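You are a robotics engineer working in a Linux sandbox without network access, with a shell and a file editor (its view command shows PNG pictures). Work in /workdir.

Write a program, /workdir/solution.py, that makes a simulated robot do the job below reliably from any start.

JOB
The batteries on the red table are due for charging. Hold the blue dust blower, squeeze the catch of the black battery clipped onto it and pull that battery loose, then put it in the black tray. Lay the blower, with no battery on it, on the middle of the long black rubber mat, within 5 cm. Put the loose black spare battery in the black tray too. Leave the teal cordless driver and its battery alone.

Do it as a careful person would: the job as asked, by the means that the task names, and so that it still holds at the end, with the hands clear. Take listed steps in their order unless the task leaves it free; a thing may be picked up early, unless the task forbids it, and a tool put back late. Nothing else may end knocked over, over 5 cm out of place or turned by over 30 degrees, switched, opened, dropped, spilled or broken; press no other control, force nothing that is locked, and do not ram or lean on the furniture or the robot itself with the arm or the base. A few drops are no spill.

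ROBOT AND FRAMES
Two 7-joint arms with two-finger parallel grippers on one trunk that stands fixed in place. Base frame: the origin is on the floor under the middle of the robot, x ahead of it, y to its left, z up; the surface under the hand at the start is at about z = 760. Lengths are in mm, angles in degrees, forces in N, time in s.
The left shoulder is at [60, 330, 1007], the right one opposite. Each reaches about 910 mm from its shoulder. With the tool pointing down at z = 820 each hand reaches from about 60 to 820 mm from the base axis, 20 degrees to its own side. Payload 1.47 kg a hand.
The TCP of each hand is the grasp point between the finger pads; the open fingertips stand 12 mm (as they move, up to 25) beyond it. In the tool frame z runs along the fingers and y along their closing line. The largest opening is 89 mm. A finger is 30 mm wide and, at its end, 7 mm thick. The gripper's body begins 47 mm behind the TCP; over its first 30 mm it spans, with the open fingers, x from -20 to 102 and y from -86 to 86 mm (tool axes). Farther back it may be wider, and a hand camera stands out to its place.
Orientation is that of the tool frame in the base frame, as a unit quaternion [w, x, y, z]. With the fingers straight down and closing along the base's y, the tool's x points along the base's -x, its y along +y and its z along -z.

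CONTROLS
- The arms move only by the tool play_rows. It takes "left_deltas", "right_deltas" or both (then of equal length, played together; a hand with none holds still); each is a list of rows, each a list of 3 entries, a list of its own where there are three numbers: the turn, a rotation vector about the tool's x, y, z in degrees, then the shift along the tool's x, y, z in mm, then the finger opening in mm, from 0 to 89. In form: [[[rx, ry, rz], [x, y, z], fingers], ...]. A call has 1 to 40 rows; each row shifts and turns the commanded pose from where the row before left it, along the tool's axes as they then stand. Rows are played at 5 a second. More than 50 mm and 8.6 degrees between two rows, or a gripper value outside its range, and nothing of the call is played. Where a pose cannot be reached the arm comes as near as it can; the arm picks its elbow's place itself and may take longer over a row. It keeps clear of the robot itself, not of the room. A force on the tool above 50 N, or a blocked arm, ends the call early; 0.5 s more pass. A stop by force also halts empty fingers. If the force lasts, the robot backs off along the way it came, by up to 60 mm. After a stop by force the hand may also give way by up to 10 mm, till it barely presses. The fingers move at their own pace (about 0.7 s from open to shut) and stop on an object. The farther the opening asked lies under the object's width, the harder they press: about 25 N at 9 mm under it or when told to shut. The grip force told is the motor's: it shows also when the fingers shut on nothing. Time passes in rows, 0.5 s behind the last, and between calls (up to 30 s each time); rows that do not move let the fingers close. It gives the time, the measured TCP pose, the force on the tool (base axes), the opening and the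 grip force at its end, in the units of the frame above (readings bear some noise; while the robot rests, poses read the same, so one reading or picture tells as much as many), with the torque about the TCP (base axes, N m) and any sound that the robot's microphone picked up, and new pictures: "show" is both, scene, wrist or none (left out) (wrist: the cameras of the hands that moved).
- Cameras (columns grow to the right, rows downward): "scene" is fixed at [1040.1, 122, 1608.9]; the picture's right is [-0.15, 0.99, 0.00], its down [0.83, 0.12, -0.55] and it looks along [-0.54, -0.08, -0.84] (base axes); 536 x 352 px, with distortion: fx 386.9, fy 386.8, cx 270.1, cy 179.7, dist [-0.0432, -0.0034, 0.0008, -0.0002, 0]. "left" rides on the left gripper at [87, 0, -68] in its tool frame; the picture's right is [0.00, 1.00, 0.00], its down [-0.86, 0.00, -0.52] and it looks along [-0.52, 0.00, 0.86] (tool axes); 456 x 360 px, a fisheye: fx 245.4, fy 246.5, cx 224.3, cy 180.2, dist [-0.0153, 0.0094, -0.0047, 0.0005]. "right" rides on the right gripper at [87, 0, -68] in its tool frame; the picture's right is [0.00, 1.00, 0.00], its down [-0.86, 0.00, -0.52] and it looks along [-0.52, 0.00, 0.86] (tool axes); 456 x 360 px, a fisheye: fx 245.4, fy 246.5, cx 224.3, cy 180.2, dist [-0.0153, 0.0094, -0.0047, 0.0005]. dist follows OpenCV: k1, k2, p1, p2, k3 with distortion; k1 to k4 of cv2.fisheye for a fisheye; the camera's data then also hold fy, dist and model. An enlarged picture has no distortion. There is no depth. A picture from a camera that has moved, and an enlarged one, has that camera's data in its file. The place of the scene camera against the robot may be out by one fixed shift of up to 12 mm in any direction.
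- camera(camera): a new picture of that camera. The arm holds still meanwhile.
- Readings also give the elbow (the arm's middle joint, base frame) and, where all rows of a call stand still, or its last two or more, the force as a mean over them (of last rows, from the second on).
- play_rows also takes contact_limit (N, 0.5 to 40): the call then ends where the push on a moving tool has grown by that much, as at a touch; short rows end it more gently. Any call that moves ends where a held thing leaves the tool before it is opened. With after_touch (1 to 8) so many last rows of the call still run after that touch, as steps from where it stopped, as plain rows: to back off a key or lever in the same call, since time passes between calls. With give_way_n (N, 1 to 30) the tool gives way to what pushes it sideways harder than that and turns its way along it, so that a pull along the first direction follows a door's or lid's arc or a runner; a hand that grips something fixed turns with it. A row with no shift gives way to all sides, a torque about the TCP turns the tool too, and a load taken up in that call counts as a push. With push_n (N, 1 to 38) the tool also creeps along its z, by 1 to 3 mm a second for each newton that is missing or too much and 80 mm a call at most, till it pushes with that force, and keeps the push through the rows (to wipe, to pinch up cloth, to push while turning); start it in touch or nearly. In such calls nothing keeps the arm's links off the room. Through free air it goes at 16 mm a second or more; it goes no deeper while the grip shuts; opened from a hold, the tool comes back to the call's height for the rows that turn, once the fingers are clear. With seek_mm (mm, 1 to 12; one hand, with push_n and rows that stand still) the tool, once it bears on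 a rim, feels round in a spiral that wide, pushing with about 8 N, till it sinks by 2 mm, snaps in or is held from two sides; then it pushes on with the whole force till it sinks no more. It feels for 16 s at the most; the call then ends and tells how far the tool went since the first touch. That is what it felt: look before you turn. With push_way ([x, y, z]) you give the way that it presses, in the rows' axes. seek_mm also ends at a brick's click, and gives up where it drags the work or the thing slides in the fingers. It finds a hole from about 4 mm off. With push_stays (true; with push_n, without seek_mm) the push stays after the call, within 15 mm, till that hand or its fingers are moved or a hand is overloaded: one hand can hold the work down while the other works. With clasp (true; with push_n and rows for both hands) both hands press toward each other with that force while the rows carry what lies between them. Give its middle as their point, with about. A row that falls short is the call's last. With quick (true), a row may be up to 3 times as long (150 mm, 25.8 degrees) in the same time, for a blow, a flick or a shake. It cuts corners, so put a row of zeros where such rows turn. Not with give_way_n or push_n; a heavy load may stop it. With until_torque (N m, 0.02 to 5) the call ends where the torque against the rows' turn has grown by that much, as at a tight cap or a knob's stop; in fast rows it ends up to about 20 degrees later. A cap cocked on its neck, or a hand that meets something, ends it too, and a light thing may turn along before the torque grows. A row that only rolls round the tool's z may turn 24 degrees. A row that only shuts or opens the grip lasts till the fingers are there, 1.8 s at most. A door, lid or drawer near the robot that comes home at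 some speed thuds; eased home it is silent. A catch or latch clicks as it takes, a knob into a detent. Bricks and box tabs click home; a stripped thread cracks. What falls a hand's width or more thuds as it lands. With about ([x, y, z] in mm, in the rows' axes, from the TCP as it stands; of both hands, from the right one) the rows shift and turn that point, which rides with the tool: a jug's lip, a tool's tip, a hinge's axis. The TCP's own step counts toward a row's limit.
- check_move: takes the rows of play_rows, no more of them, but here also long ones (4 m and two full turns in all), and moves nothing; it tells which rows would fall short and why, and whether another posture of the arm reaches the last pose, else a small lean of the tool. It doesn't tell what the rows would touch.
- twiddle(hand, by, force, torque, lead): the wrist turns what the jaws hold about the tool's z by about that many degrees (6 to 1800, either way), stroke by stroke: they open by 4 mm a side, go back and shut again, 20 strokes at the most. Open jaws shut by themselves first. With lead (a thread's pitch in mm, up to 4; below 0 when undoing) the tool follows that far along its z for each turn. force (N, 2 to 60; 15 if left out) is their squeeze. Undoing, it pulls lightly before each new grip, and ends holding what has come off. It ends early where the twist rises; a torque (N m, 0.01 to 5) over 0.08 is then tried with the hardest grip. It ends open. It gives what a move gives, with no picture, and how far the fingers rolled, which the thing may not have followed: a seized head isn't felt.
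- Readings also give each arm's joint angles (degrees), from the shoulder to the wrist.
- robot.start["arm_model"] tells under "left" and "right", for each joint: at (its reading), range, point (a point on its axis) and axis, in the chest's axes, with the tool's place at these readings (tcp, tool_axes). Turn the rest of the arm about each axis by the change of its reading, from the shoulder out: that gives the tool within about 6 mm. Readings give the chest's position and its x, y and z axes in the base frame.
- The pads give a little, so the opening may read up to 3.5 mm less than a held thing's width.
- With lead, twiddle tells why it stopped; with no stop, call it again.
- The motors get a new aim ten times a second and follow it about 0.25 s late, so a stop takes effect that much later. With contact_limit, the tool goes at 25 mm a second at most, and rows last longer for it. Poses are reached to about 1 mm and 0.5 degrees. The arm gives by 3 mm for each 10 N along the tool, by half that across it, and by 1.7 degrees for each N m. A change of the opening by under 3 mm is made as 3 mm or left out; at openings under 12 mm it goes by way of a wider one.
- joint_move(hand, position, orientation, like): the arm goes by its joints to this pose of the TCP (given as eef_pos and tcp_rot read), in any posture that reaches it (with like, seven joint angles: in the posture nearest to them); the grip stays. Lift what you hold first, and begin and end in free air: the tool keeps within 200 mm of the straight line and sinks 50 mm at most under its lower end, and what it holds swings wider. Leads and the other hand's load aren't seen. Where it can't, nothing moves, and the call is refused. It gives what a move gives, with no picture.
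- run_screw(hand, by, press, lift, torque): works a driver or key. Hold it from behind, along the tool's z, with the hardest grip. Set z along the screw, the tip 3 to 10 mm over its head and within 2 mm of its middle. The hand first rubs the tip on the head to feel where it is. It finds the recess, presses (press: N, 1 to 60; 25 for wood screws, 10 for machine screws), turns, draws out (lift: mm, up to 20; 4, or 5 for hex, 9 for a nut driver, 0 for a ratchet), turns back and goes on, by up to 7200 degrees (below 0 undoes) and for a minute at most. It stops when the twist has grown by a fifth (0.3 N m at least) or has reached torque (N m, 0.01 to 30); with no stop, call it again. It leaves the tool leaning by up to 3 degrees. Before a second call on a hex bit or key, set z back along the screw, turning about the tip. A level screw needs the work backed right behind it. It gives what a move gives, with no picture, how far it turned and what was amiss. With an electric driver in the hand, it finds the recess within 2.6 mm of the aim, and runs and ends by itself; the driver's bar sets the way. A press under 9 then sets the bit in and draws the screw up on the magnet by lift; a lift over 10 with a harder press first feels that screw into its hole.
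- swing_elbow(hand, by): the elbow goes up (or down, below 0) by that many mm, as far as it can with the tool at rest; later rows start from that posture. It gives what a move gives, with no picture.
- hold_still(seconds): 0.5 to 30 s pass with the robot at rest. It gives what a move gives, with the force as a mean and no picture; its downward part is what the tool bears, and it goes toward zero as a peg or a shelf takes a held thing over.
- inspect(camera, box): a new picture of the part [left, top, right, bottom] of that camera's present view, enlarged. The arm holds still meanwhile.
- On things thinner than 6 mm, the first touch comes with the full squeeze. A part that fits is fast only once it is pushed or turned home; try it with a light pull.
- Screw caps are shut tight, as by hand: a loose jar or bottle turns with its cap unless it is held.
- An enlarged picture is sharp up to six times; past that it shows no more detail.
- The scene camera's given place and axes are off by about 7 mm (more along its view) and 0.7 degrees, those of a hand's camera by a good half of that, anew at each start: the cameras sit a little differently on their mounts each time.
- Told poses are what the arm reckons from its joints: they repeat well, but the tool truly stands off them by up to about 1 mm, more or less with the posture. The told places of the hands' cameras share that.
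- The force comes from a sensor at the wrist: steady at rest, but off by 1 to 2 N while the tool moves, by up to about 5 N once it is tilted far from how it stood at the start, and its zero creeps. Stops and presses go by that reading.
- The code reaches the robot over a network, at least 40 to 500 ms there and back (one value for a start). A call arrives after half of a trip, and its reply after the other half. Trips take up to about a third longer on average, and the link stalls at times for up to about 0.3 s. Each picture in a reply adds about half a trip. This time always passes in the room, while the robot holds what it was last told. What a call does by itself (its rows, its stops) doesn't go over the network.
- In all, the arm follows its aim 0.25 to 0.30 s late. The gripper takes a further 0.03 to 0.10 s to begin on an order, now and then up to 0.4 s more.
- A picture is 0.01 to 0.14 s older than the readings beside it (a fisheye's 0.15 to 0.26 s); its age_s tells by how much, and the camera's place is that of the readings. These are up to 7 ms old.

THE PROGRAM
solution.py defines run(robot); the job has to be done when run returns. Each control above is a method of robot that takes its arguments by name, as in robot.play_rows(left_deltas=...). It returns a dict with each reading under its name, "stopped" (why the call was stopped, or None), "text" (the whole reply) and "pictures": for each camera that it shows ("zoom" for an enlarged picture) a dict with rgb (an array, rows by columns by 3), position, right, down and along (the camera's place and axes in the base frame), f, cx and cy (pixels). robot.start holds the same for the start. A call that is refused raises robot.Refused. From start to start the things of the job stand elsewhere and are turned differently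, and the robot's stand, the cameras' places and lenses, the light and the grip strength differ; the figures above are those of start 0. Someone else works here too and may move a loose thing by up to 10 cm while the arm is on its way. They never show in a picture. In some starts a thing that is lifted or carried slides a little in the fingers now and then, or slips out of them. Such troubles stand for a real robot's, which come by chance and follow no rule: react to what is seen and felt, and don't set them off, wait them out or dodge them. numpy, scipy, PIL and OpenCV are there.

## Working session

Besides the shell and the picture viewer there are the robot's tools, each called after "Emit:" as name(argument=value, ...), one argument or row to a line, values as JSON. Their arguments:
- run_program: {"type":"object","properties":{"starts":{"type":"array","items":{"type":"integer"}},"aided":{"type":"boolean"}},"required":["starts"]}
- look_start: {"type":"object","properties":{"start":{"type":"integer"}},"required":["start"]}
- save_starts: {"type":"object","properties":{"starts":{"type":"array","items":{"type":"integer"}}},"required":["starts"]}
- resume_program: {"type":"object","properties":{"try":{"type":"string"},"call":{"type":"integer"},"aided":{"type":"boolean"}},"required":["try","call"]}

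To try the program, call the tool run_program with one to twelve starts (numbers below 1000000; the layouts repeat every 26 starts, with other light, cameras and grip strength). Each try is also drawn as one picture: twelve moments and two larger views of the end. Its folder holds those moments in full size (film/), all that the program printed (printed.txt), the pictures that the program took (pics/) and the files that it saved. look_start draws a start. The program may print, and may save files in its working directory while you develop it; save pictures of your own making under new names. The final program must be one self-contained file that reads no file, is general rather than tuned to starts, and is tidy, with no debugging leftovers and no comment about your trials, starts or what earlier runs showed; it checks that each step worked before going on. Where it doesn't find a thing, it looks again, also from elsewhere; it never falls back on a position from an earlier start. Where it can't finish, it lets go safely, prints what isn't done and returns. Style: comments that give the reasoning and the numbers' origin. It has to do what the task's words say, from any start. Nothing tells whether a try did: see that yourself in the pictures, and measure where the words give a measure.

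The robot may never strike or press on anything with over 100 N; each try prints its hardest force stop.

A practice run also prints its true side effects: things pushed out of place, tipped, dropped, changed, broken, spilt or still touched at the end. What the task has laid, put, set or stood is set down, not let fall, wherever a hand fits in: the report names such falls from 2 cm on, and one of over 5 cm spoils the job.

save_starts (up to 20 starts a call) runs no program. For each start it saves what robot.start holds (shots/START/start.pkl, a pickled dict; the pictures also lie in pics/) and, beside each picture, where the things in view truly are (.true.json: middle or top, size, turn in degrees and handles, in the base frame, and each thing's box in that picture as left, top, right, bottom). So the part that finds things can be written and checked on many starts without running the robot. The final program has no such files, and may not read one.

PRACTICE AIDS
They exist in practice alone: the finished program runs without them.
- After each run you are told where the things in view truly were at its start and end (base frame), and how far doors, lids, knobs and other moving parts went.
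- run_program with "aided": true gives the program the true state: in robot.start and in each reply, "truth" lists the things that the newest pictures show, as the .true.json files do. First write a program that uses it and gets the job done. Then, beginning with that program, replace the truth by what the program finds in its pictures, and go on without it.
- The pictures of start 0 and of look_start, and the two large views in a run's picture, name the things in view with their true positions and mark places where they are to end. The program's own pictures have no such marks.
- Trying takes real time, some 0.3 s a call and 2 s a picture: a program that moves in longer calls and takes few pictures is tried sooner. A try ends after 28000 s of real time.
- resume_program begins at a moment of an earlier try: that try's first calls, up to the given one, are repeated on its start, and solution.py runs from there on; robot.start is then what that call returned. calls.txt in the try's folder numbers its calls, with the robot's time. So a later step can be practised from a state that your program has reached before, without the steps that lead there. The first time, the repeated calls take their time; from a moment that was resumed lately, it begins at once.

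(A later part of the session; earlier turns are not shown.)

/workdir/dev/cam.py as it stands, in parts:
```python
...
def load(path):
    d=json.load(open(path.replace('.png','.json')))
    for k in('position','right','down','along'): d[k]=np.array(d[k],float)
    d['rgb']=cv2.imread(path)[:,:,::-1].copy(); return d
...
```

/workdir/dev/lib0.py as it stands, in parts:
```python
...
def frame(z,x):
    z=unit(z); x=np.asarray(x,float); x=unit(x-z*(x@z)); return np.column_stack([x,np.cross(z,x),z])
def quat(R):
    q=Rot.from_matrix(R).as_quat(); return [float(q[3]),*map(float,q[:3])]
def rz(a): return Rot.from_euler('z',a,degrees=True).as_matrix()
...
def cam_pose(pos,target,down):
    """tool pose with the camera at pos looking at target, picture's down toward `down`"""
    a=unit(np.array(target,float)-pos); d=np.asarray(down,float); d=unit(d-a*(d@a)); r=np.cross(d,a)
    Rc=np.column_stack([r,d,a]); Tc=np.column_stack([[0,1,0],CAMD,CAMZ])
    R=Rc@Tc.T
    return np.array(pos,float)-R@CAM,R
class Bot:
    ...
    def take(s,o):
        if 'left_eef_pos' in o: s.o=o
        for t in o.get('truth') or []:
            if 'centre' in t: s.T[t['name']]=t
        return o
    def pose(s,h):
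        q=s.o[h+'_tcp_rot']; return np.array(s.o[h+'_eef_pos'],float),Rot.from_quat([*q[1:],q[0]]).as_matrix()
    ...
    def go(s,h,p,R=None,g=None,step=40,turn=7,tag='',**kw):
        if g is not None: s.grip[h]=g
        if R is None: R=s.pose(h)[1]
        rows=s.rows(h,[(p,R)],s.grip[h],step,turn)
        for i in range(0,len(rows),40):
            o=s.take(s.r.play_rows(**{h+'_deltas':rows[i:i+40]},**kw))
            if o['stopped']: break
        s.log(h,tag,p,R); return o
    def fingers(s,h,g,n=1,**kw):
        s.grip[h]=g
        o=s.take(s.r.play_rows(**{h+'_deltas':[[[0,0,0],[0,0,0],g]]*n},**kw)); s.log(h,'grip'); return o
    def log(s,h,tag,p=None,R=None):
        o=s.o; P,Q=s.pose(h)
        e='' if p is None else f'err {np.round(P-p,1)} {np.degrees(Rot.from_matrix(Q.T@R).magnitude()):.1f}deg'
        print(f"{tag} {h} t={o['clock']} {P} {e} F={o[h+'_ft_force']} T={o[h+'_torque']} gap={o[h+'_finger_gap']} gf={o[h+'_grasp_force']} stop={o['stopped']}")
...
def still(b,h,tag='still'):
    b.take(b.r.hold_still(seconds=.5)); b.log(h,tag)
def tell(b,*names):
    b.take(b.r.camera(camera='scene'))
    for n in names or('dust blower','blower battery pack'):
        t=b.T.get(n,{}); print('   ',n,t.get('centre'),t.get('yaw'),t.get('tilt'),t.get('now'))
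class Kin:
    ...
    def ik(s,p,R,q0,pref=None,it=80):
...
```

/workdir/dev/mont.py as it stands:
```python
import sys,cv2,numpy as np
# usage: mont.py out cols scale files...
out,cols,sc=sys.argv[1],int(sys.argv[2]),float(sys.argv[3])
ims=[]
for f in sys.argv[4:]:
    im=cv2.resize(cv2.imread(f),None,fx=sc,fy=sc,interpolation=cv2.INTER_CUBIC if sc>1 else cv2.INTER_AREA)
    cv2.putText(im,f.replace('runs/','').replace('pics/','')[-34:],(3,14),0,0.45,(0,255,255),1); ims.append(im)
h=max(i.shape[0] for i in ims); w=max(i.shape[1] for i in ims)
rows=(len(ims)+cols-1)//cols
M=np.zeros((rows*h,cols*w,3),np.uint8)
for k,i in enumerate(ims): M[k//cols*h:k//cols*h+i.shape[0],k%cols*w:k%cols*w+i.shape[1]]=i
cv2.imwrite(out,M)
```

Emit:
run_program(
  starts=[4],
  aided=true,
)

```text
start 4: the program ran to its end; ended at 59 s after 36 calls; force stops 0; side effects: blower is still touched; blower pack is still touched; blower pack catch is still touched; picture: runs/007_start4/film.png
truly, at the start (base frame, mm): dust blower middle [650.0, 214.0, 836.0], turned -98.0 degrees; blower battery pack middle [700.0, 171.0, 926.0], turned -98.0 degrees; ticket tray top [420.0, -170.0, 763.0], turned -90.0 degrees; rubber bench mat middle [535.0, 165.0, 761.0], turned -86.0 degrees; spare battery pack middle [624.0, -24.0, 777.0], turned 71.0 degrees; ticket tray middle [420.0, -170.0, 777.0], turned -90.0 degrees; spare battery pack release catch middle [589.0, -12.0, 778.0], turned to -0.0 degrees (shut 0.0, open 14.0)
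truly, at the end (base frame, mm): dust blower middle [509.0, 172.0, 854.0], turned -98.0 degrees; blower battery pack middle [559.0, 134.0, 946.0], turned -99.0 degrees; ticket tray top [420.0, -170.0, 763.0], turned -90.0 degrees; rubber bench mat middle [535.0, 164.0, 761.0], turned -86.0 degrees; spare battery pack middle [624.0, -24.0, 777.0], turned 71.0 degrees; blower battery pack release catch middle [595.0, 128.0, 948.0], turned to 2.4 degrees (shut 0.0, open 14.0); dust blower trigger middle [560.0, 212.0, 852.0], slid to -0.0 (shut 0.0, open 5.0); spare battery pack release catch middle [589.0, -12.0, 778.0], turned to -0.0 degrees (shut 0.0, open 14.0); projection lens middle [770.0, 45.0, 802.0], turned -90.0 degrees; ring choke middle [820.0, -10.0, 766.0], turned -90.0 degrees; transformer middle [800.0, -70.0, 773.0], turned -60.0 degrees; heat sink middle [890.0, 90.0, 771.0], turned 24.0 degrees; lamp blower middle [723.0, -154.0, 777.0], turned -50.0 degrees; ticket tray middle [420.0, -170.0, 777.0], turned -90.0 degrees; axial fan middle [670.0, -251.0, 771.0], turned -70.0 degrees
truly, parts that move: spare battery pack release catch turns from 0 (shut) to 14 (open) degrees: -0 at the start, -0 to -0 on the way, -0 at the end; blower battery pack release catch turns from 0 (shut) to 14 (open) degrees: -0 at the start, -0 to 2.4 on the way, 2.4 at the end; dust blower trigger slides from 0 (shut) to 5 (open) mm: -0 at the start, -0 to -0 on the way, -0 at the end
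1.2 131.3 929.2] err [-0.3 -1.4 -6.8] 0.3deg F=[-3.0, 2.2, -8.7] T=[0.1, 0.08, 0.11] gap=72.8 gf=27.7 stop=None
    left t=51.6 [563.4 245.5 817. ]  F=[2.0, -0.3, -0.2] T=[0.03, -0.07, 0.25] gap=31.9 gf=28.5 stop=None
    dust blower [509.0, 174.0, 836.0] -98.0 0 None
    blower battery pack [560.0, 132.0, 926.0] -98.0 0 None
 right t=53.5 [561.2 131.5 932.8] err [-0.3 -1.2 -6.2] 0.9deg F=[-2.4, 2.1, -14.2] T=[-0.12, -0.08, 0.11] gap=72.8 gf=27.3 stop=None
    left t=53.5 [563.2 244.2 819. ]  F=[2.1, -1.7, 3.0] T=[-0.31, 0.09, 0.14] gap=31.9 gf=28.7 stop=None
    dust blower [509.0, 173.0, 839.0] -98.0 1 None
    blower battery pack [560.0, 132.0, 930.0] -98.0 1 None
 right t=55.6 [561.9 132.2 943.6] err [ 0.4 -0.5  0.6] 0.9deg F=[-3.2, 0.9, -18.9] T=[-0.64, 0.14, 0.34] gap=72.8 gf=27.2 stop=None
    left t=55.6 [564.7 245.7 821.5]  F=[2.6, -1.2, 7.5] T=[-0.32, -0.06, -0.01] gap=31.6 gf=28.0 stop=None
    dust blower [510.0, 173.0, 850.0] -98.0 1 None
    blower battery pack [560.0, 133.0, 941.0] -98.0 1 None
 right t=57.1 [561.7 132.3 947.5] err [ 0.2 -0.4 -1.5] 0.1deg F=[-2.2, 1.6, -22.3] T=[-0.64, 0.07, 0.34] gap=72.8 gf=27.6 stop=None
    left t=57.1 [565.4 244.6 823.6]  F=[1.6, -1.9, 10.7] T=[-0.52, -0.09, -0.1] gap=31.6 gf=28.0 stop=None
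    dust blower [510.0, 172.0, 853.0] -98.0 2 None
    blower battery pack [560.0, 133.0, 944.0] -98.0 2 None
 right t=59.0 [560.9 132.7 950.1] err [-0.6  0.  -6.9] 0.4deg F=[-1.4, 2.8, -23.7] T=[-0.59, -0.17, 0.25] gap=72.8 gf=27.4 stop=None
    left t=59.0 [565.4 243.3 824.4]  F=[1.1, -3.3, 12.4] T=[-0.55, 0.13, -0.11] gap=31.6 gf=27.6 stop=None
    dust blower [509.0, 172.0, 854.0] -98.0 3 None
    blower battery pack [559.0, 134.0, 946.0] -99.0 3 None
clock: 59.0
left_eef_pos: [565.4, 243.3, 824.4]
left_tcp_rot: [0.149, 0.738, 0.636, -0.168]
left_ft_force: [1.1, -3.3, 12.4]
left_torque: [-0.55, 0.13, -0.11]
left_finger_gap: 31.6
left_grasp_force: 27.6
left_joint angles: [0.8, 22.0, -0.1, 114.7, 33.5, 51.8, 59.1]
left_elbow: [218.0, 327.9, 1259.0]
right_eef_pos: [560.9, 132.7, 950.1]
right_tcp_rot: [0.065, -0.652, 0.754, 0.055]
right_ft_force: [-1.4, 2.8, -23.7]
right_torque: [-0.59, -0.17, 0.25]
right_finger_gap: 72.8
right_grasp_force: 27.4
right_joint angles: [36.8, 38.6, 6.2, 67.5, 2.5, 66.5, 138.9]
right_elbow: [235.9, -190.9, 1203.1]
right joints allow a turn about the tool's z of: [40.0, -330.0]
chest position: [0.2, 0.0, 1007.0]
chest axes: [[1.0, 0.0, -0.0002], [0.0, 1.0, -0.0001], [0.0002, 0.0001, 1.0]]
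```

```bash
cd /workdir; sed -n 14,42p runs/007_start4/printed.txt | cut -c1-200; cat runs/007_start4/calls.txt | tr '\n' ';'; ls runs/007_start4/pics | grep png | tr '\n' ' '; python3 dev/mont.py dev/m.png 3 1.2 $(ls runs/007_start4/pics/*_right.png | tail -3) $(ls runs/007_start4/pics/*_scene.png | sed -n '4p;5p;$p')
```

```text
ik [-8. 15. -8. 83. 25. 93. 65.] 0.0 0.0
jgo left t=27.1 [ 579.9  362.8 1071.7] err [ 0.7  0.  -0.1] 0.1deg F=[0.3, 0.1, 0.0] T=[-0.04, 0.04, -0.02] gap=88.8 gf=0.0 stop=None
    [-11.2, 15.1, -3.9, 82.5, 24.0, 92.6, 65.8] [184.1, 357.9, 1276.1]
 left t=28.8 [568.6 295.1 927.6] err [-1.2 -0.7  0.8] 0.2deg F=[-0.2, -0.2, 0.1] T=[0.02, -0.03, 0.0] gap=59.9 gf=0.1 stop=None
[-5.4, 14.0, -0.7, 107.6, 26.7, 67.3, 63.4]
 left t=31.3 [562.3 246.7 817.1] err [-0.4  1.1 -0.9] 0.2deg F=[-0.3, -0.1, -0.2] T=[-0.02, -0.03, 0.03] gap=59.9 gf=0.0 stop=None
grip left t=32.8 [562.5 246.8 817.2]  F=[0.8, 0.2, 0.1] T=[-0.1, 0.02, -0.01] gap=31.9 gf=27.7 stop=None
ik [ 32. -19.  -2. 119.   8.  73. 126.] 0.0 0.0
jgo right t=38.9 [ 399.9 -100.2 1080.2] err [-0.1 -0.2  0.2] 0.2deg F=[-0.5, -0.1, -0.1] T=[0.02, -0.08, 0.02] gap=88.8 gf=0.1 stop=None
    [27.9, -18.7, 1.6, 119.1, 8.7, 73.5, 125.2] [19.7, -349.1, 1301.1]
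 right t=41.0 [ 559.9  114.7 1025.5] err [ 0.8 -0.8  0. ] 0.3deg F=[-0.4, -0.2, 0.7] T=[0.02, -0.07, 0.01] gap=88.8 gf=0.1 stop=None
[35.2, 35.5, 7.0, 60.4, 2.7, 76.6, 138.4]
 right t=43.2 [561.5 133.1 926.9] err [ 0.   0.4 -0.1] 0.3deg F=[-0.7, 0.0, 0.0] T=[-0.01, -0.11, 0.01] gap=88.8 gf=0.0 stop=None
still right t=44.5 [561.5 132.6 926.9]  F=[-0.6, -0.1, -0.2] T=[0.01, -0.09, 0.01] gap=88.8 gf=0.0 stop=None
grip right t=46.0 [560.2 133.4 929.3]  F=[-2.3, 0.3, 2.8] T=[-0.07, -0.03, -0.09] gap=72.8 gf=27.1 stop=None
 left t=46.0 [562.7 247.5 817. ]  F=[0.5, 2.7, 0.5] T=[0.08, 0.21, 0.0] gap=31.9 gf=27.5 stop=None
    dust blower [508.0, 176.0, 836.0] -98.0 0 None
    blower battery pack [559.0, 134.0, 926.0] -98.0 0 None
    blower battery pack release catch [595.0, 129.0, 927.0] None None 2.2
 right t=47.3 [560.4 133.3 929.3] err [-1.1  0.6  0.3] 0.2deg F=[-5.1, -1.8, 4.8] T=[-0.05, -0.04, -0.03] gap=72.8 gf=27.4 stop=None
    left t=47.3 [562.7 247.4 817. ]  F=[1.0, 2.5, 0.0] T=[0.06, 0.03, 0.06] gap=31.9 gf=28.3 stop=None
    dust blower [508.0, 176.0, 836.0] -98.0 0 None
    blower battery pack [559.0, 134.0, 926.0] -98.0 0 None
 right t=48.6 [560.8 133.2 929.4] err [-0.7  0.5 -1.6] 0.2deg F=[-5.7, -0.5, 3.0] T=[-0.07, 0.1, -0.08] gap=72.8 gf=27.5 stop=None
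    left t=48.6 [562.8 247.3 817.1]  F=[1.1, 2.3, 0.1] T=[0.08, 0.09, 0.12] gap=31.9 gf=28.2 stop=None
    dust blower [508.0, 176.0, 836.0] -98.0 0 None
    blower battery pack [559.0, 134.0, 926.0] -98.0 0 None
 right t=49.9 [560.8 133.2 929.4] err [-0.7  0.5 -3.6] 0.2deg F=[-4.9, 1.4, -0.4] T=[0.0, 0.08, 0.14] gap=72.8 gf=27.0 stop=None
    left t=49.9 [562.8 247.3 817.1]  F=[1.2, 2.2, 0.3] T=[0.11, 0.07, 0.15] gap=31.9 gf=28.4 stop=None
1 6.8 s joint_move;2 9.3 s play_rows;3 11.8 s play_rows;4 13.8 s play_rows;5 15.1 s play_rows;6 17.6 s play_rows;7 19.1 s play_rows;8 20.4 s play_rows;9 21.7 s play_rows;10 21.8 s camera;11 27.1 s joint_move;12 28.8 s play_rows;13 31.3 s play_rows;14 32.8 s play_rows;15 38.9 s joint_move;16 41.0 s play_rows;17 43.2 s play_rows;18 44.5 s hold_still;19 46.0 s play_rows;20 46.3 s camera;21 47.3 s play_rows;22 47.4 s camera;23 48.6 s play_rows;24 48.7 s camera;25 49.9 s play_rows;26 50.0 s camera;27 51.6 s play_rows;28 51.7 s camera;29 53.5 s play_rows;30 53.6 s camera;31 55.6 s play_rows;32 55.7 s camera;33 57.1 s play_rows;34 57.2 s camera;35 59.0 s play_rows;36 59.1 s camera;000_left.png 000_right.png 000_scene.png 013_scene.png 022_right.png 022_scene.png 023_right.png 023_scene.png 025_right.png 025_scene.png 026_scene.png 028_scene.png 030_scene.png 032_scene.png 034_scene.png 036_scene.png 038_scene.png 040_scene.png 042_scene.png 
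```

View /workdir/dev/m.png

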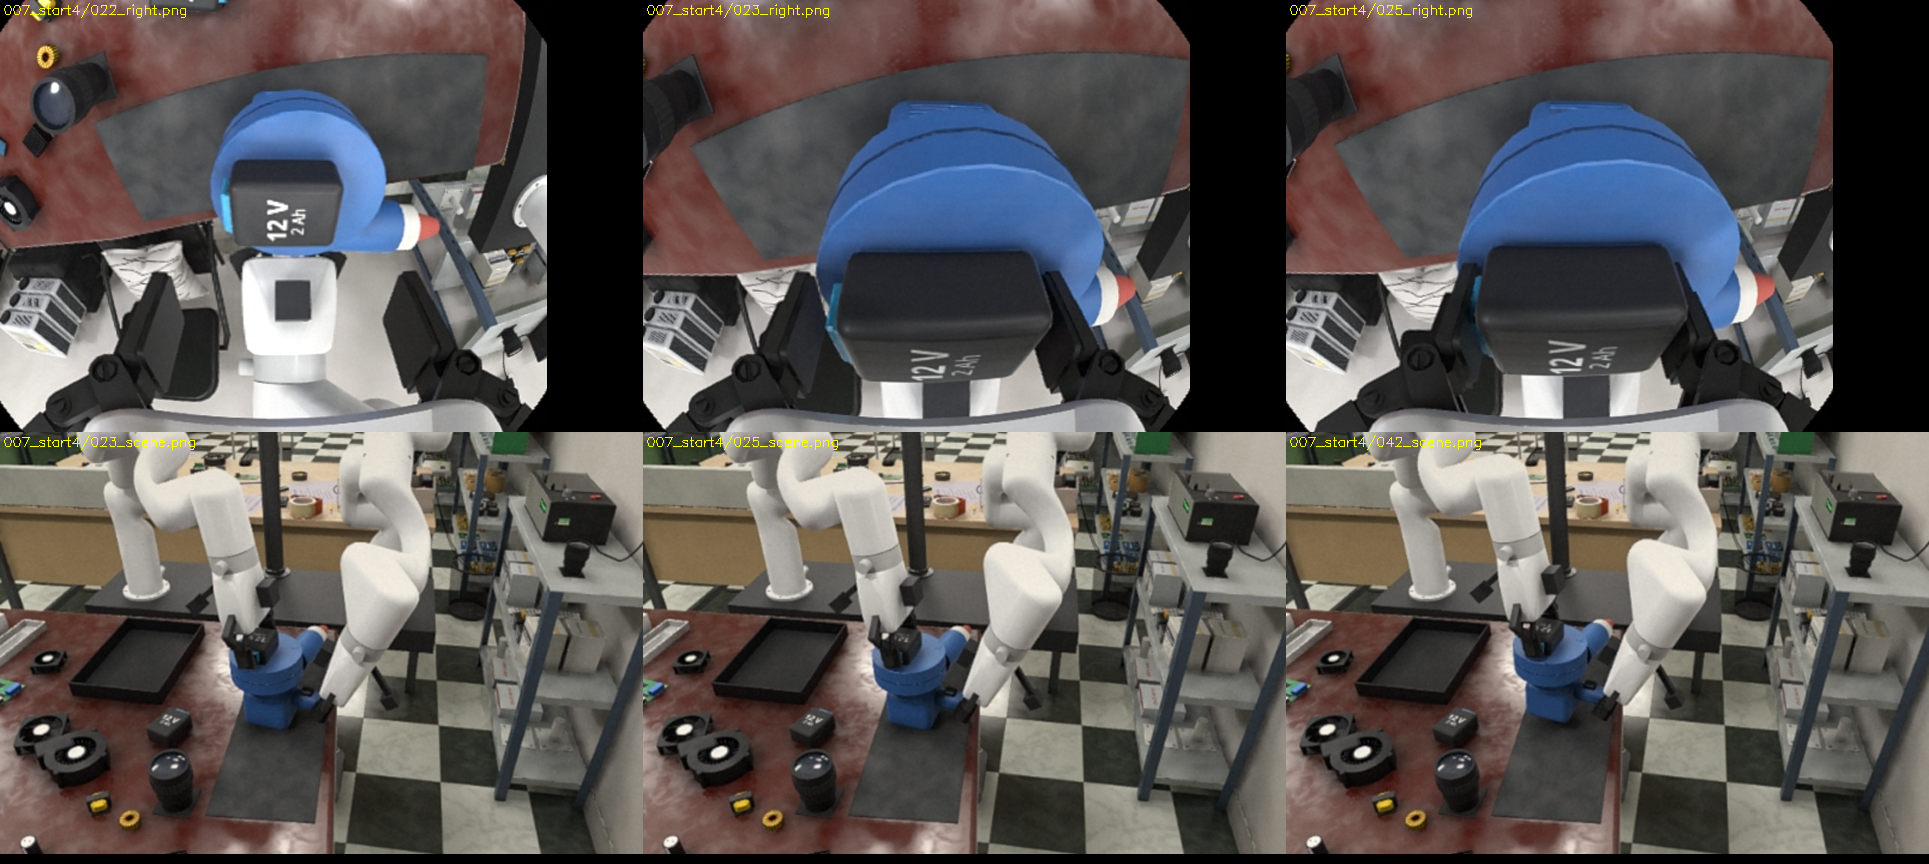

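```bash
cd /workdir; cat > dev/e4.py <<'E'
def zoom(b,h,P,r):
    c=b.r.camera(camera=h)['pictures'][h]
    d=np.array(P,float)-c['position']; x,y,z=d@c['right'],d@c['down'],d@c['along']
    t=np.arctan2(np.hypot(x,y),z)/np.hypot(x,y); u=c['cx']+c['f']*x*t; v=c['cy']+c['f']*y*t; k=r*c['f']/np.linalg.norm(d)
    b.r.inspect(camera=h,box=[int(max(0,u-k*1.27)),int(max(0,v-k)),int(min(455,u+k*1.27)),int(min(359,v+k))])
def run(robot):
    b=Bot(robot)
    c=np.array([559,134,926.]); A=rz(-8); U,V,Z=A.T
    K=c+U*37
    p,R=b.pose('right')
    for off in([0,-150,45],[50,-140,50]):
        p,R=cam_pose(K+A@off,K+Z*(-25),-Z)
        p=p; print(p)
    # camera is on the -v side of the hand: raise and tip the hand
    p,R=b.pose('right'); b.go('right',p+Z*60,R)
    for off,tg in(([0,-120,40],[0,0,60]),([60,-110,40],[20,0,70])):
        p,R=cam_pose(K+A@off,K+A@tg,Z); print(p,R[:,2])
        b.go('right',p+Z*30,R); b.go('right',p,R); zoom(b,'right',K,22)
E
cat dev/lib0.py dev/e4.py > solution.py; python3 - <<'E'
import sys; sys.path.insert(0,'/workdir/dev')
from lib0 import *
c=np.array([559,134,926.]); A=rz(-8); U,V,Z=A.T;K=c+U*37
for off,tg in(([0,-120,40],[0,0,60]),([60,-110,40],[20,0,70])):
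    p,R=cam_pose(K+A@off,K+A@tg,Z); print(A.T@(p-c),A.T@R[:,2],A.T@R[:,0])
E
```

```text
[ 37.         -24.60433357  95.61175079] [ 2.74699861e-16  9.28822081e-01 -3.70526033e-01] [-1.01498458e-16 -3.70526033e-01 -9.28822081e-01]
[ 66.14681428 -25.15373928 103.57824292] [-0.32709772  0.89951872 -0.28960861] [ 0.09897173 -0.27217227 -0.95714516]
```

```bash
cd /workdir; python3 - <<'E'
s=open('dev/e4.py').read()
s=s.replace("""    for off in([0,-150,45],[50,-140,50]):
        p,R=cam_pose(K+A@off,K+Z*(-25),-Z)
        p=p; print(p)
""","").replace("([0,-120,40],[0,0,60]),([60,-110,40],[20,0,70])","([0,-120,15],[0,0,40]),([70,-100,20],[20,0,50])")
open('dev/e4.py','w').write(s)
E
cat dev/lib0.py dev/e4.py > solution.py
```

```text
(no output)
```

Emit:
resume_program(
  try="007_start4",
  call=17,
  aided=true,
)

```text
start 4: the program ran to its end; ended at 52 s after 9 calls; force stops 0; side effects: blower is still touched; picture: runs/008_start4/film.png
truly, at the start (base frame, mm): dust blower middle [650.0, 214.0, 836.0], turned -98.0 degrees; blower battery pack middle [700.0, 171.0, 926.0], turned -98.0 degrees; ticket tray top [420.0, -170.0, 763.0], turned -90.0 degrees; rubber bench mat middle [535.0, 165.0, 761.0], turned -86.0 degrees; spare battery pack middle [624.0, -24.0, 777.0], turned 71.0 degrees; ticket tray middle [420.0, -170.0, 777.0], turned -90.0 degrees; spare battery pack release catch middle [589.0, -12.0, 778.0], turned to -0.0 degrees (shut 0.0, open 14.0)
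truly, at the end (base frame, mm): dust blower middle [508.0, 176.0, 836.0], turned -98.0 degrees; blower battery pack middle [558.0, 134.0, 926.0], turned -98.0 degrees; ticket tray top [420.0, -170.0, 763.0], turned -90.0 degrees; rubber bench mat middle [535.0, 164.0, 761.0], turned -86.0 degrees; spare battery pack middle [624.0, -24.0, 777.0], turned 71.0 degrees; dust blower trigger middle [558.0, 217.0, 836.0], slid to -0.0 (shut 0.0, open 5.0); blower battery pack release catch middle [595.0, 129.0, 927.0], turned to -0.0 degrees (shut 0.0, open 14.0); spare battery pack release catch middle [589.0, -12.0, 778.0], turned to -0.0 degrees (shut 0.0, open 14.0); projection lens middle [770.0, 45.0, 802.0], turned -90.0 degrees; ring choke middle [820.0, -10.0, 766.0], turned -90.0 degrees; transformer middle [800.0, -70.0, 773.0], turned -60.0 degrees; heat sink middle [890.0, 90.0, 771.0], turned 24.0 degrees; lamp blower middle [723.0, -154.0, 777.0], turned -50.0 degrees; ticket tray middle [420.0, -170.0, 777.0], turned -90.0 degrees; capacitor middle [900.0, -120.0, 778.0], turned -90.0 degrees; axial fan middle [670.0, -251.0, 771.0], turned -70.0 degrees
truly, parts that move: spare battery pack release catch turns from 0 (shut) to 14 (open) degrees: -0 at the start, -0 to -0 on the way, -0 at the end; blower battery pack release catch turns from 0 (shut) to 14 (open) degrees: -0 at the start, -0 to -0 on the way, -0 at the end; dust blower trigger slides from 0 (shut) to 5 (open) mm: -0 at the start, -0 to -0 on the way, -0 at the end
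 right t=44.6 [561.8 133.4 986.6] err [ 0.4  0.1 -0.3] 0.5deg F=[-0.3, 0.0, -0.2] T=[-0.01, -0.05, 0.03] gap=88.8 gf=0.0 stop=None
[ 591.89349419  102.19340087 1000.40504245] [ 0.13123722  0.93380136 -0.33285404]
 right t=47.3 [ 591.9  102.  1030.2] err [ 0.  -0.2 -0.2] 0.3deg F=[-4.1, -1.9, -1.0] T=[0.21, -0.31, -0.41] gap=88.8 gf=0.0 stop=None
 right t=48.4 [ 591.7  102.7 1000.4] err [-0.2  0.5 -0. ] 0.4deg F=[-3.8, -1.7, -0.7] T=[0.16, -0.29, -0.36] gap=88.8 gf=0.1 stop=None
[ 622.52681795  104.98223295 1010.58958717] [-0.3057547   0.91036823 -0.27882565]
 right t=50.3 [ 622.3  104.  1040.7] err [-0.2 -1.   0.1] 0.5deg F=[-3.2, -2.5, -1.2] T=[0.25, -0.16, -0.4] gap=88.8 gf=0.2 stop=None
 right t=51.4 [ 622.1  105.9 1010.9] err [-0.4  0.9  0.3] 0.4deg F=[-2.9, -2.6, -0.5] T=[0.17, -0.17, -0.36] gap=88.8 gf=0.0 stop=None
```

```bash
cd /workdir; python3 dev/mont.py dev/m.png 2 1.6 runs/008_start4/pics/*zoom.png
```

```text
(no output)
```

View /workdir/dev/m.png

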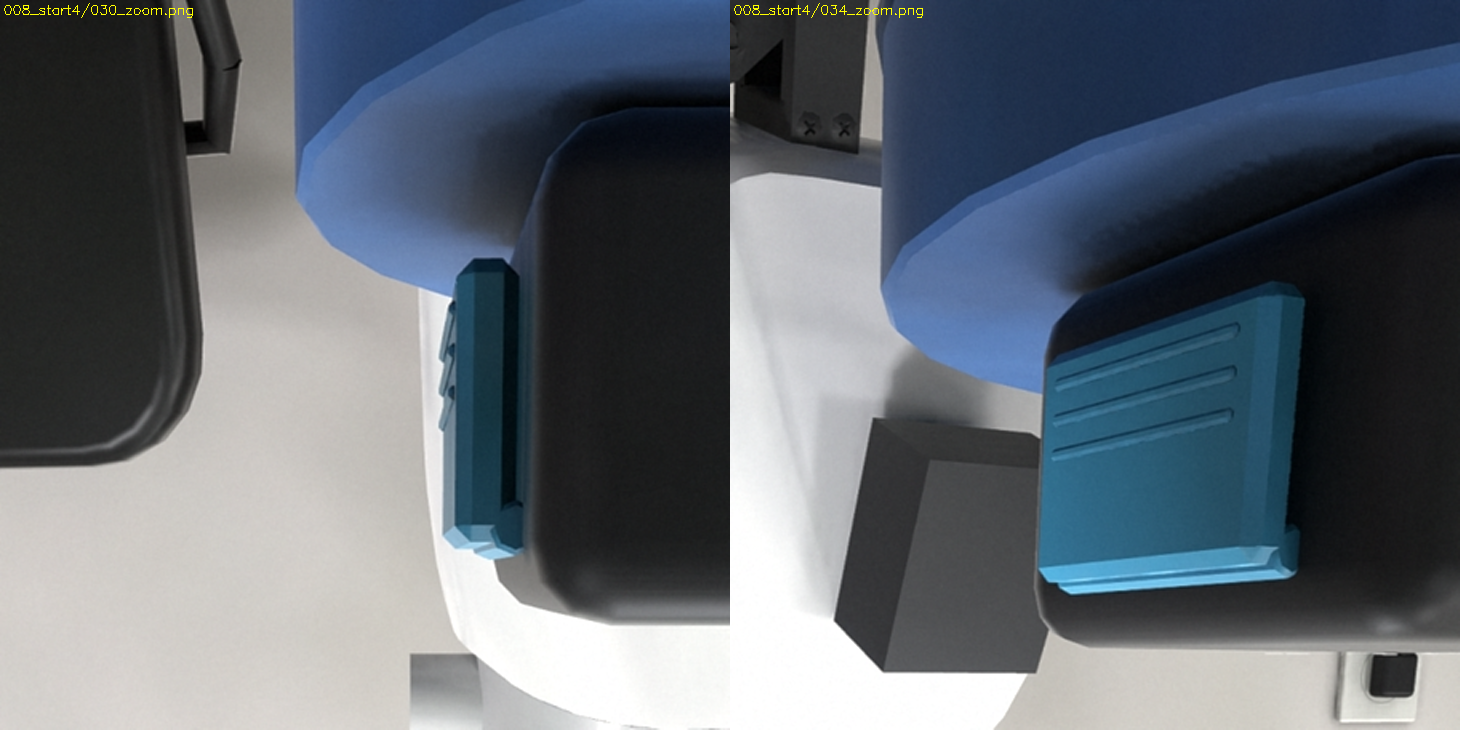

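```bash
cd /workdir; cat > dev/e5.py <<'E'
def run(robot):
    b=Bot(robot); b.grip['left']=0
    c=np.array([558.5,134,0.]); A=rz(-8); U,V,Z=A.T
    p,R=b.pose('right'); b.go('right',p+Z*40,R)
    th=np.radians(12)
    R=frame(-Z*np.cos(th)-U*np.sin(th),-V)
    # catch-side fingertip (inner edge) at u=36,z=914 when shut to 71
    Y=U*np.cos(th)-Z*np.sin(th)
    P=c+A@[35,0,914]-Y*35.5-R[:,2]*16
    print(A.T@(P-c))
    b.go('right',P-R[:,2]*40,R); b.go('right',P,R,step=10,contact_limit=5); still(b,'right')
    b.fingers('right',0,2,show='both'); b.log('left','')
    N=('dust blower','blower battery pack','blower battery pack release catch')
    tell(b,*N)
    for k in range(6):
        o=b.go('right',b.pose('right')[0]+Z*6,R,step=2,show='wrist'); b.log('left','   '); tell(b,*N[1:])
        if o['stopped']: break
    print(o['text'][-300:])
E
cat dev/lib0.py dev/e5.py > solution.py
```

```text
(no output)
```

Emit:
resume_program(
  try="007_start4",
  call=17,
  aided=true,
)

```text
start 4: the program ran to its end; ended at 60 s after 18 calls; force stops 0; side effects: blower is still touched; blower pack is still touched; picture: runs/009_start4/film.png
truly, at the start (base frame, mm): dust blower middle [650.0, 214.0, 836.0], turned -98.0 degrees; blower battery pack middle [700.0, 171.0, 926.0], turned -98.0 degrees; ticket tray top [420.0, -170.0, 763.0], turned -90.0 degrees; rubber bench mat middle [535.0, 165.0, 761.0], turned -86.0 degrees; spare battery pack middle [624.0, -24.0, 777.0], turned 71.0 degrees; ticket tray middle [420.0, -170.0, 777.0], turned -90.0 degrees; spare battery pack release catch middle [589.0, -12.0, 778.0], turned to -0.0 degrees (shut 0.0, open 14.0)
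truly, at the end (base frame, mm): dust blower middle [507.0, 176.0, 836.0], turned -98.0 degrees; blower battery pack middle [558.0, 133.0, 926.0], turned -98.0 degrees; ticket tray top [420.0, -170.0, 763.0], turned -90.0 degrees; rubber bench mat middle [535.0, 164.0, 761.0], turned -86.0 degrees; spare battery pack middle [624.0, -24.0, 777.0], turned 71.0 degrees; dust blower trigger middle [557.0, 216.0, 836.0], slid to -0.0 (shut 0.0, open 5.0); blower battery pack release catch middle [594.0, 128.0, 927.0], turned to -0.0 degrees (shut 0.0, open 14.0); spare battery pack release catch middle [589.0, -12.0, 778.0], turned to -0.0 degrees (shut 0.0, open 14.0); projection lens middle [770.0, 45.0, 802.0], turned -90.0 degrees; ring choke middle [820.0, -10.0, 766.0], turned -90.0 degrees; heat sink middle [890.0, 90.0, 771.0], turned 24.0 degrees; transformer middle [800.0, -70.0, 773.0], turned -60.0 degrees; ticket tray middle [420.0, -170.0, 777.0], turned -90.0 degrees; lamp blower middle [723.0, -154.0, 777.0], turned -50.0 degrees; axial fan middle [670.0, -251.0, 771.0], turned -70.0 degrees
truly, parts that move: spare battery pack release catch turns from 0 (shut) to 14 (open) degrees: -0 at the start, -0 to -0 on the way, -0 at the end; blower battery pack release catch turns from 0 (shut) to 14 (open) degrees: -0 at the start, -0 to -0 on the way, -0 at the end; dust blower trigger slides from 0 (shut) to 5 (open) mm: -0 at the start, -0 to -0 on the way, -0 at the end

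 right t=51.2 [562.3 129.4 969. ] err [-1.9 -1.6 -6. ] 5.9deg F=[1.3, 1.2, 3.0] T=[-0.03, 0.0, 0.03] gap=0.0 gf=23.4 stop=None
    left t=51.2 [562.4 247.2 817. ]  F=[-0.3, 3.0, 0.6] T=[0.03, 0.12, 0.04] gap=31.9 gf=27.7 stop=None
    blower battery pack [558.0, 134.0, 926.0] -98.0 0 None
    blower battery pack release catch [595.0, 129.0, 927.0] None None -0.0
 right t=52.8 [559.8 127.  968.9] err [-2.5 -2.4 -6.1] 5.0deg F=[1.5, 0.5, 2.9] T=[-0.06, -0.04, 0.05] gap=0.0 gf=22.6 stop=None
    left t=52.8 [562.4 247.  817. ]  F=[0.7, 2.1, 0.2] T=[-0.06, -0.26, -0.06] gap=31.9 gf=28.0 stop=None
    blower battery pack [558.0, 134.0, 926.0] -98.0 0 None
    blower battery pack release catch [594.0, 128.0, 927.0] None None -0.0
 right t=54.3 [557.7 125.7 968.8] err [-2.1 -1.3 -6.1] 4.5deg F=[1.8, 1.2, 2.7] T=[-0.03, 0.0, 0.05] gap=0.0 gf=23.2 stop=None
    left t=54.3 [562.4 246.8 817. ]  F=[-0.5, 2.1, 0.9] T=[0.13, 0.24, 0.03] gap=31.9 gf=27.4 stop=None
    blower battery pack [558.0, 133.0, 926.0] -98.0 0 None
    blower battery pack release catch [594.0, 128.0, 927.0] None None -0.0
 right t=55.9 [556.  123.7 968.6] err [-1.7 -2.  -6.2] 3.9deg F=[1.1, 1.2, 2.6] T=[-0.03, 0.04, 0.04] gap=0.0 gf=22.4 stop=None
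    left t=55.9 [562.3 246.8 817. ]  F=[0.0, 0.8, 0.1] T=[0.02, -0.13, -0.05] gap=31.9 gf=27.8 stop=None
    blower battery pack [558.0, 133.0, 926.0] -98.0 0 None
    blower battery pack release catch [594.0, 128.0, 927.0] None None -0.0
 right t=57.6 [554.3 123.1 968.8] err [-1.7 -0.6 -5.8] 3.7deg F=[1.1, 1.3, 3.5] T=[-0.03, 0.0, 0.02] gap=0.0 gf=23.4 stop=None
    left t=57.6 [562.3 246.7 817. ]  F=[-1.0, 1.7, 1.2] T=[0.02, 0.3, -0.04] gap=31.9 gf=27.8 stop=None
    blower battery pack [558.0, 133.0, 926.0] -98.0 0 None
    blower battery pack release catch [594.0, 128.0, 927.0] None None -0.0
 right t=59.2 [552.5 120.7 968.3] err [-1.8 -2.4 -6.5] 3.0deg F=[1.5, 1.3, 3.5] T=[-0.01, 0.06, 0.03] gap=0.0 gf=23.5 stop=None
    left t=59.2 [562.3 246.6 817. ]  F=[-0.5, 1.1, 1.5] T=[0.06, 0.47, -0.17] gap=31.9 gf=28.2 stop=None
    blower battery pack [558.0, 133.0, 926.0] -98.0 0 None
    blower battery pack release catch [594.0, 128.0, 927.0] None None -0.0
er_gap: 0.0
right_grasp_force: 23.5
right_joint angles: [38.0, 61.7, 6.2, 21.4, 3.1, 102.0, 139.9]
right_elbow: [279.0, -152.0, 1100.1]
right joints allow a turn about the tool's z of: [30.0, -320.0]
chest position: [-0.0, -0.1, 1007.0]
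chest axes: [[1.0, 0.0, 0.0], [0.0, 1.0, 0.0], [0.0, 0.0, 1.0]]
```

```bash
cd /workdir; head -16 runs/009_start4/printed.txt | cut -c1-200
```

```text
 right t=44.3 [561.5 132.8 966.2] err [ 0.1 -0.5 -0.7] 0.5deg F=[-0.5, -0.2, -0.4] T=[0.03, -0.09, 0.01] gap=88.8 gf=0.0 stop=None
[ 3.60234723e+00 -2.56639263e-15  9.37031227e+02]
 right t=45.6 [565.6 132.3 972.4] err [-4.7 -0.  -3.8] 6.9deg F=[-0.1, -0.2, -0.1] T=[0.03, -0.01, 0.03] gap=88.8 gf=0.0 stop=None
 right t=46.5 [564.5 132.  968.2] err [ 2.4 -1.5 31.2] 6.3deg F=[-0.2, -0.4, 0.1] T=[0.05, -0.02, 0.02] gap=88.8 gf=0.1 stop=None
still right t=47.6 [564.6 132.  968.4]  F=[-0.1, -0.1, 0.1] T=[0.01, -0.01, 0.02] gap=88.8 gf=0.2 stop=None
grip right t=49.3 [564.2 131.  969. ]  F=[-1.2, -0.4, 2.5] T=[-0.02, 0.07, 0.01] gap=0.0 gf=23.1 stop=None
 left t=49.3 [562.4 247.3 817.1]  F=[-1.4, 3.1, 1.1] T=[0.07, -0.16, 0.14] gap=31.9 gf=27.3 stop=None
    dust blower [508.0, 176.0, 836.0] -98.0 0 None
    blower battery pack [558.0, 134.0, 926.0] -98.0 0 None
    blower battery pack release catch [595.0, 129.0, 927.0] None None -0.0
 right t=51.2 [562.3 129.4 969. ] err [-1.9 -1.6 -6. ] 5.9deg F=[1.3, 1.2, 3.0] T=[-0.03, 0.0, 0.03] gap=0.0 gf=23.4 stop=None
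    left t=51.2 [562.4 247.2 817. ]  F=[-0.3, 3.0, 0.6] T=[0.03, 0.12, 0.04] gap=31.9 gf=27.7 stop=None
    blower battery pack [558.0, 134.0, 926.0] -98.0 0 None
    blower battery pack release catch [595.0, 129.0, 927.0] None None -0.0
 right t=52.8 [559.8 127.  968.9] err [-2.5 -2.4 -6.1] 5.0deg F=[1.5, 0.5, 2.9] T=[-0.06, -0.04, 0.05] gap=0.0 gf=22.6 stop=None
    left t=52.8 [562.4 247.  817. ]  F=[0.7, 2.1, 0.2] T=[-0.06, -0.26, -0.06] gap=31.9 gf=28.0 stop=None
```

```bash
cd /workdir; cat > dev/ik1.py <<'E'
import sys,pickle; sys.path.insert(0,'dev')
from lib0 import *
st=pickle.load(open('shots/0/start.pkl','rb')); K=Kin(st,'left')
np.set_printoptions(suppress=True,linewidth=200)
def pinch(c,az):
    z=rz(az)@[1,0,0]; return np.array([*c,885.])-z*68,frame(z,np.cross(z,[0,0,1]))
for c,az in(((689,130),12),((789,230),12),((689,180),12),((600,130),12),((620,150),-30),((620,150),-60),((530,110),-60),((520,110),-90),((620,210),-70)):
    p,R=pinch(c,az); print(c,az)
    for q0 in([20,10,0,60,160,50,0],[20,10,0,60,-160,50,0],[-20,30,40,80,120,70,0],[-20,30,-40,80,-120,70,0],[30,30,-40,80,120,70,0]):
        best=None
        for j7 in(-90,90):
            q0[6]=j7; q,e,a,P=K.ik(p,R,q0)
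            if best is None or e+a+abs(q[6])/100<best[0]: best=(e+a+abs(q[6])/100,q,e,a,P)
        _,q,e,a,P=best
        print('    ',q.round(),round(e,1),round(a,1),'elbow',P[3].round(),'wrist',P[5].round())
E
python3 dev/ik1.py
```

```text
(689, 130) 12
     [-39.  90.  73. 133. 172. 107.  13.] 0.5 0.1 elbow [320. 473. 992.] wrist [366. 137. 902.]
     [  12.   32.   26.  128. -135.   84.   65.] 0.0 0.0 elbow [ 244.  267. 1232.] wrist [374.  96. 954.]
     [-39.  90.  73. 133. 172. 107.  13.] 0.2 0.1 elbow [320. 474. 991.] wrist [366. 137. 902.]
     [  12.   32.   26.  128. -135.   84.   65.] 0.0 0.0 elbow [ 245.  267. 1232.] wrist [374.  97. 954.]
     [105. 111. -73. 111. 124.  -7. -98.] 0.0 0.0 elbow [ 41.  58. 887.] wrist [383.  54. 810.]
(789, 230) 12
     [  83.  115.  -88.   98.  172.    4. -145.] 15.1 2.5 elbow [145.  74. 882.] wrist [495.  95. 858.]
     [  -9.   38.   29.  119. -153.   74.   62.] 0.0 0.0 elbow [ 278.  337. 1209.] wrist [474. 199. 952.]
     [-49.  86.  73. 121. 172.  84.  17.] 4.4 1.1 elbow [ 289.  520. 1014.] wrist [466. 236. 907.]
     [  -7.   38.   28.  118. -152.   73.   63.] 0.0 0.0 elbow [ 277.  333. 1211.] wrist [474. 198. 953.]
     [  83.  115.  -88.   98.  170.    4. -140.] 18.5 4.6 elbow [145.  74. 882.] wrist [495.  95. 860.]
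(689, 180) 12
     [ 105.  115.  -77.  114.  155.   -1. -125.] 3.4 1.6 elbow [ 41.  65. 872.] wrist [389.  67. 828.]
     [   8.   28.   24.  134. -139.   82.   68.] 0.0 0.0 elbow [ 234.  284. 1244.] wrist [375. 142. 956.]
     [-48.  86.  72. 138. 172. 102.  16.] 0.6 0.1 elbow [ 294.  514. 1010.] wrist [366. 186. 905.]
     [   7.   28.   25.  134. -139.   82.   68.] 0.0 0.0 elbow [ 235.  287. 1243.] wrist [375. 142. 955.]
     [ 106.  115.  -76.  115.  148.    0. -117.] 7.0 3.3 elbow [ 37.  66. 872.] wrist [385.  71. 826.]
(600, 130) 12
     [-38.  88.  70. 147. 172. 122.  15.] 0.1 0.0 elbow [ 322.  471. 1000.] wrist [277. 136. 904.]
     [  24.   23.   23.  141. -124.   88.   71.] 0.0 0.0 elbow [ 198.  247. 1257.] wrist [287.  89. 957.]
     [-38.  88.  70. 147. 172. 122.  15.] 0.0 0.0 elbow [ 322.  471. 1000.] wrist [277. 136. 904.]
     [  22.   23.   25.  142. -124.   89.   71.] 0.0 0.0 elbow [ 200.  249. 1257.] wrist [287.  89. 957.]
     [120. 103. -64. 125. 121. -13. -95.] 0.0 0.0 elbow [-41.  65. 918.] wrist [293.  59. 809.]
(620, 150) -30
     [ 10.  16.  -4. 151. 156.  78.  97.] 0.0 0.0 elbow [ 188.  311. 1275.] wrist [343. 300. 960.]
     [  44.   17.  -36.  157. -172.   84.  102.] 118.7 28.7 elbow [ 172.  266. 1275.] wrist [310. 299. 954.]
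     [-33.  20.  36. 150. 151.  72.  87.] 0.0 0.0 elbow [ 194.  379. 1268.] wrist [350. 311. 961.]
     [ 113.  113.  -64.  149. -150.   70. -172.] 0.0 0.1 elbow [  3.  71. 872.] wrist [310. 242. 875.]
     [ 34.  17. -26. 151. 158.  81. 102.] 0.0 0.0 elbow [ 183.  276. 1273.] wrist [340. 294. 959.]
(620, 150) -60
     [ -1.  28. -11. 130. 110.  87. 113.] 0.0 0.0 elbow [ 244.  343. 1241.] wrist [437. 408. 955.]
     [  65.   95.  -73.  136. -172.  132.  169.] 0.0 0.0 elbow [227.  87. 968.] wrist [398. 385. 900.]
     [-35.  30.  25. 129. 101.  73. 109.] 0.0 0.0 elbow [ 228.  421. 1236.] wrist [441. 410. 957.]
     [  65.   95.  -73.  136. -172.  132.  169.] 0.0 0.0 elbow [227.  87. 968.] wrist [398. 385. 900.]
     [ 18.  32. -32. 131. 115.  96. 116.] 0.0 0.0 elbow [ 252.  295. 1232.] wrist [434. 406. 953.]
(530, 110) -60
     [  2.  18. -10. 148. 112.  87. 105.] 0.0 0.0 elbow [ 199.  334. 1270.] wrist [356. 373. 958.]
     [  81.   87.  -68.  155. -172.  134.  164.] 0.0 0.0 elbow [ 152.   47. 1000.] wrist [309. 346. 906.]
     [-37.  20.  28. 147. 107.  76. 101.] 0.0 0.0 elbow [ 190.  396. 1266.] wrist [360. 375. 959.]
     [  81.   87.  -68.  155. -172.  134.  164.] 0.0 0.0 elbow [ 152.   47. 1000.] wrist [309. 346. 906.]
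     [ 26.  21. -34. 149. 116.  94. 107.] 0.0 0.0 elbow [ 203.  293. 1265.] wrist [353. 371. 958.]
(520, 110) -90
     [  1.  35. -15. 118.  84. 103. 116.] 0.0 0.0 elbow [ 271.  340. 1217.] wrist [486. 425. 953.]
     [  55.  102.  -78.  125. -172.  161.  171.] 0.0 0.0 elbow [265. 126. 936.] wrist [445. 425. 897.]
     [-29.  36.  18. 119.  73.  87. 119.] 0.0 0.0 elbow [ 253.  417. 1216.] wrist [483. 425. 952.]
     [-32.  36.  22. 119.  71.  85. 119.] 0.0 0.0 elbow [ 250.  427. 1214.] wrist [483. 425. 951.]
     [ 17.  40. -34. 118.  91. 113. 116.] 0.0 0.0 elbow [ 280.  292. 1204.] wrist [487. 425. 953.]
(620, 210) -70
     [ -6.  37. -17. 115.  95.  99. 119.] 0.0 0.0 elbow [ 274.  370. 1210.] wrist [478. 493. 951.]
     [  45.  100.  -78.  122. -172.  148.  172.] 0.0 0.0 elbow [298. 163. 943.] wrist [442. 480. 896.]
     [-35.  37.  16. 115.  83.  83. 119.] 0.0 0.0 elbow [ 245.  444. 1210.] wrist [477. 493. 951.]
     [  45.  100.  -78.  122. -172.  148.  172.] 0.0 0.0 elbow [298. 163. 943.] wrist [442. 480. 896.]
     [  9.  42. -34. 115. 102. 109. 120.] 0.0 0.0 elbow [ 289.  325. 1196.] wrist [476. 493. 950.]
```

```bash
cd /workdir; cat >> dev/lib0.py <<'E'
def zoom(b,h,P,r):
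    c=b.r.camera(camera=h)['pictures'][h]
    d=np.array(P,float)-c['position']; x,y,z=d@c['right'],d@c['down'],d@c['along']
    t=np.arctan2(np.hypot(x,y),z)/np.hypot(x,y); u=c['cx']+c['f']*x*t; v=c['cy']+c['f']*y*t; k=r*c['f']/np.linalg.norm(d)
    b.r.inspect(camera=h,box=[int(max(0,u-k*1.27)),int(max(0,v-k)),int(min(455,u+k*1.27)),int(min(359,v+k))])
def jq(b,h,p,R,q0):
    K=Kin(b.r.start,h); q,e,a,P=K.ik(np.array(p,float),R,q0); print('ik',q.round(),round(e,1),round(a,1))
    o=b.take(b.r.joint_move(hand=h,position=[float(x) for x in p],orientation=quat(R),like=q.tolist())); b.log(h,'jgo',p,R); print('   ',o[h+'_joint angles'],o[h+'_elbow'])
E
cat > dev/e6.py <<'E'
def run(robot):
    b=Bot(robot); Z=np.array([0,0,1.])
    c=np.array(b.T['blower battery pack']['centre']); c[2]=0; A=rz(-8)
    D=c+A@[-12,7,885]
    b.go('right',[380,-200,1100])
    z=rz(14)@[1,0,0]; R=frame(z,np.cross(z,Z))
    jq(b,'left',D-z*170+Z*140,R,[12,25,25,130,-135,84,65])
    b.go('left',D-z*170,R,show='scene'); print(b.o['left_joint angles']); zoom(b,'left',D-Z*30,110)
    b.go('left',D-z*130-Z*25,R); print(b.o['left_joint angles']); zoom(b,'left',D-Z*30,90)
    b.go('left',D-z*110,R,66); zoom(b,'left',D-Z*30,90)
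    b.go('left',D-z*50,R,66,step=5,contact_limit=3,show='both'); p,_=b.pose('left'); print('radius',(D-p)@z); print(b.o['left_joint angles'])
E
cat dev/lib0.py dev/e6.py > solution.py
```

```text
(no output)
```

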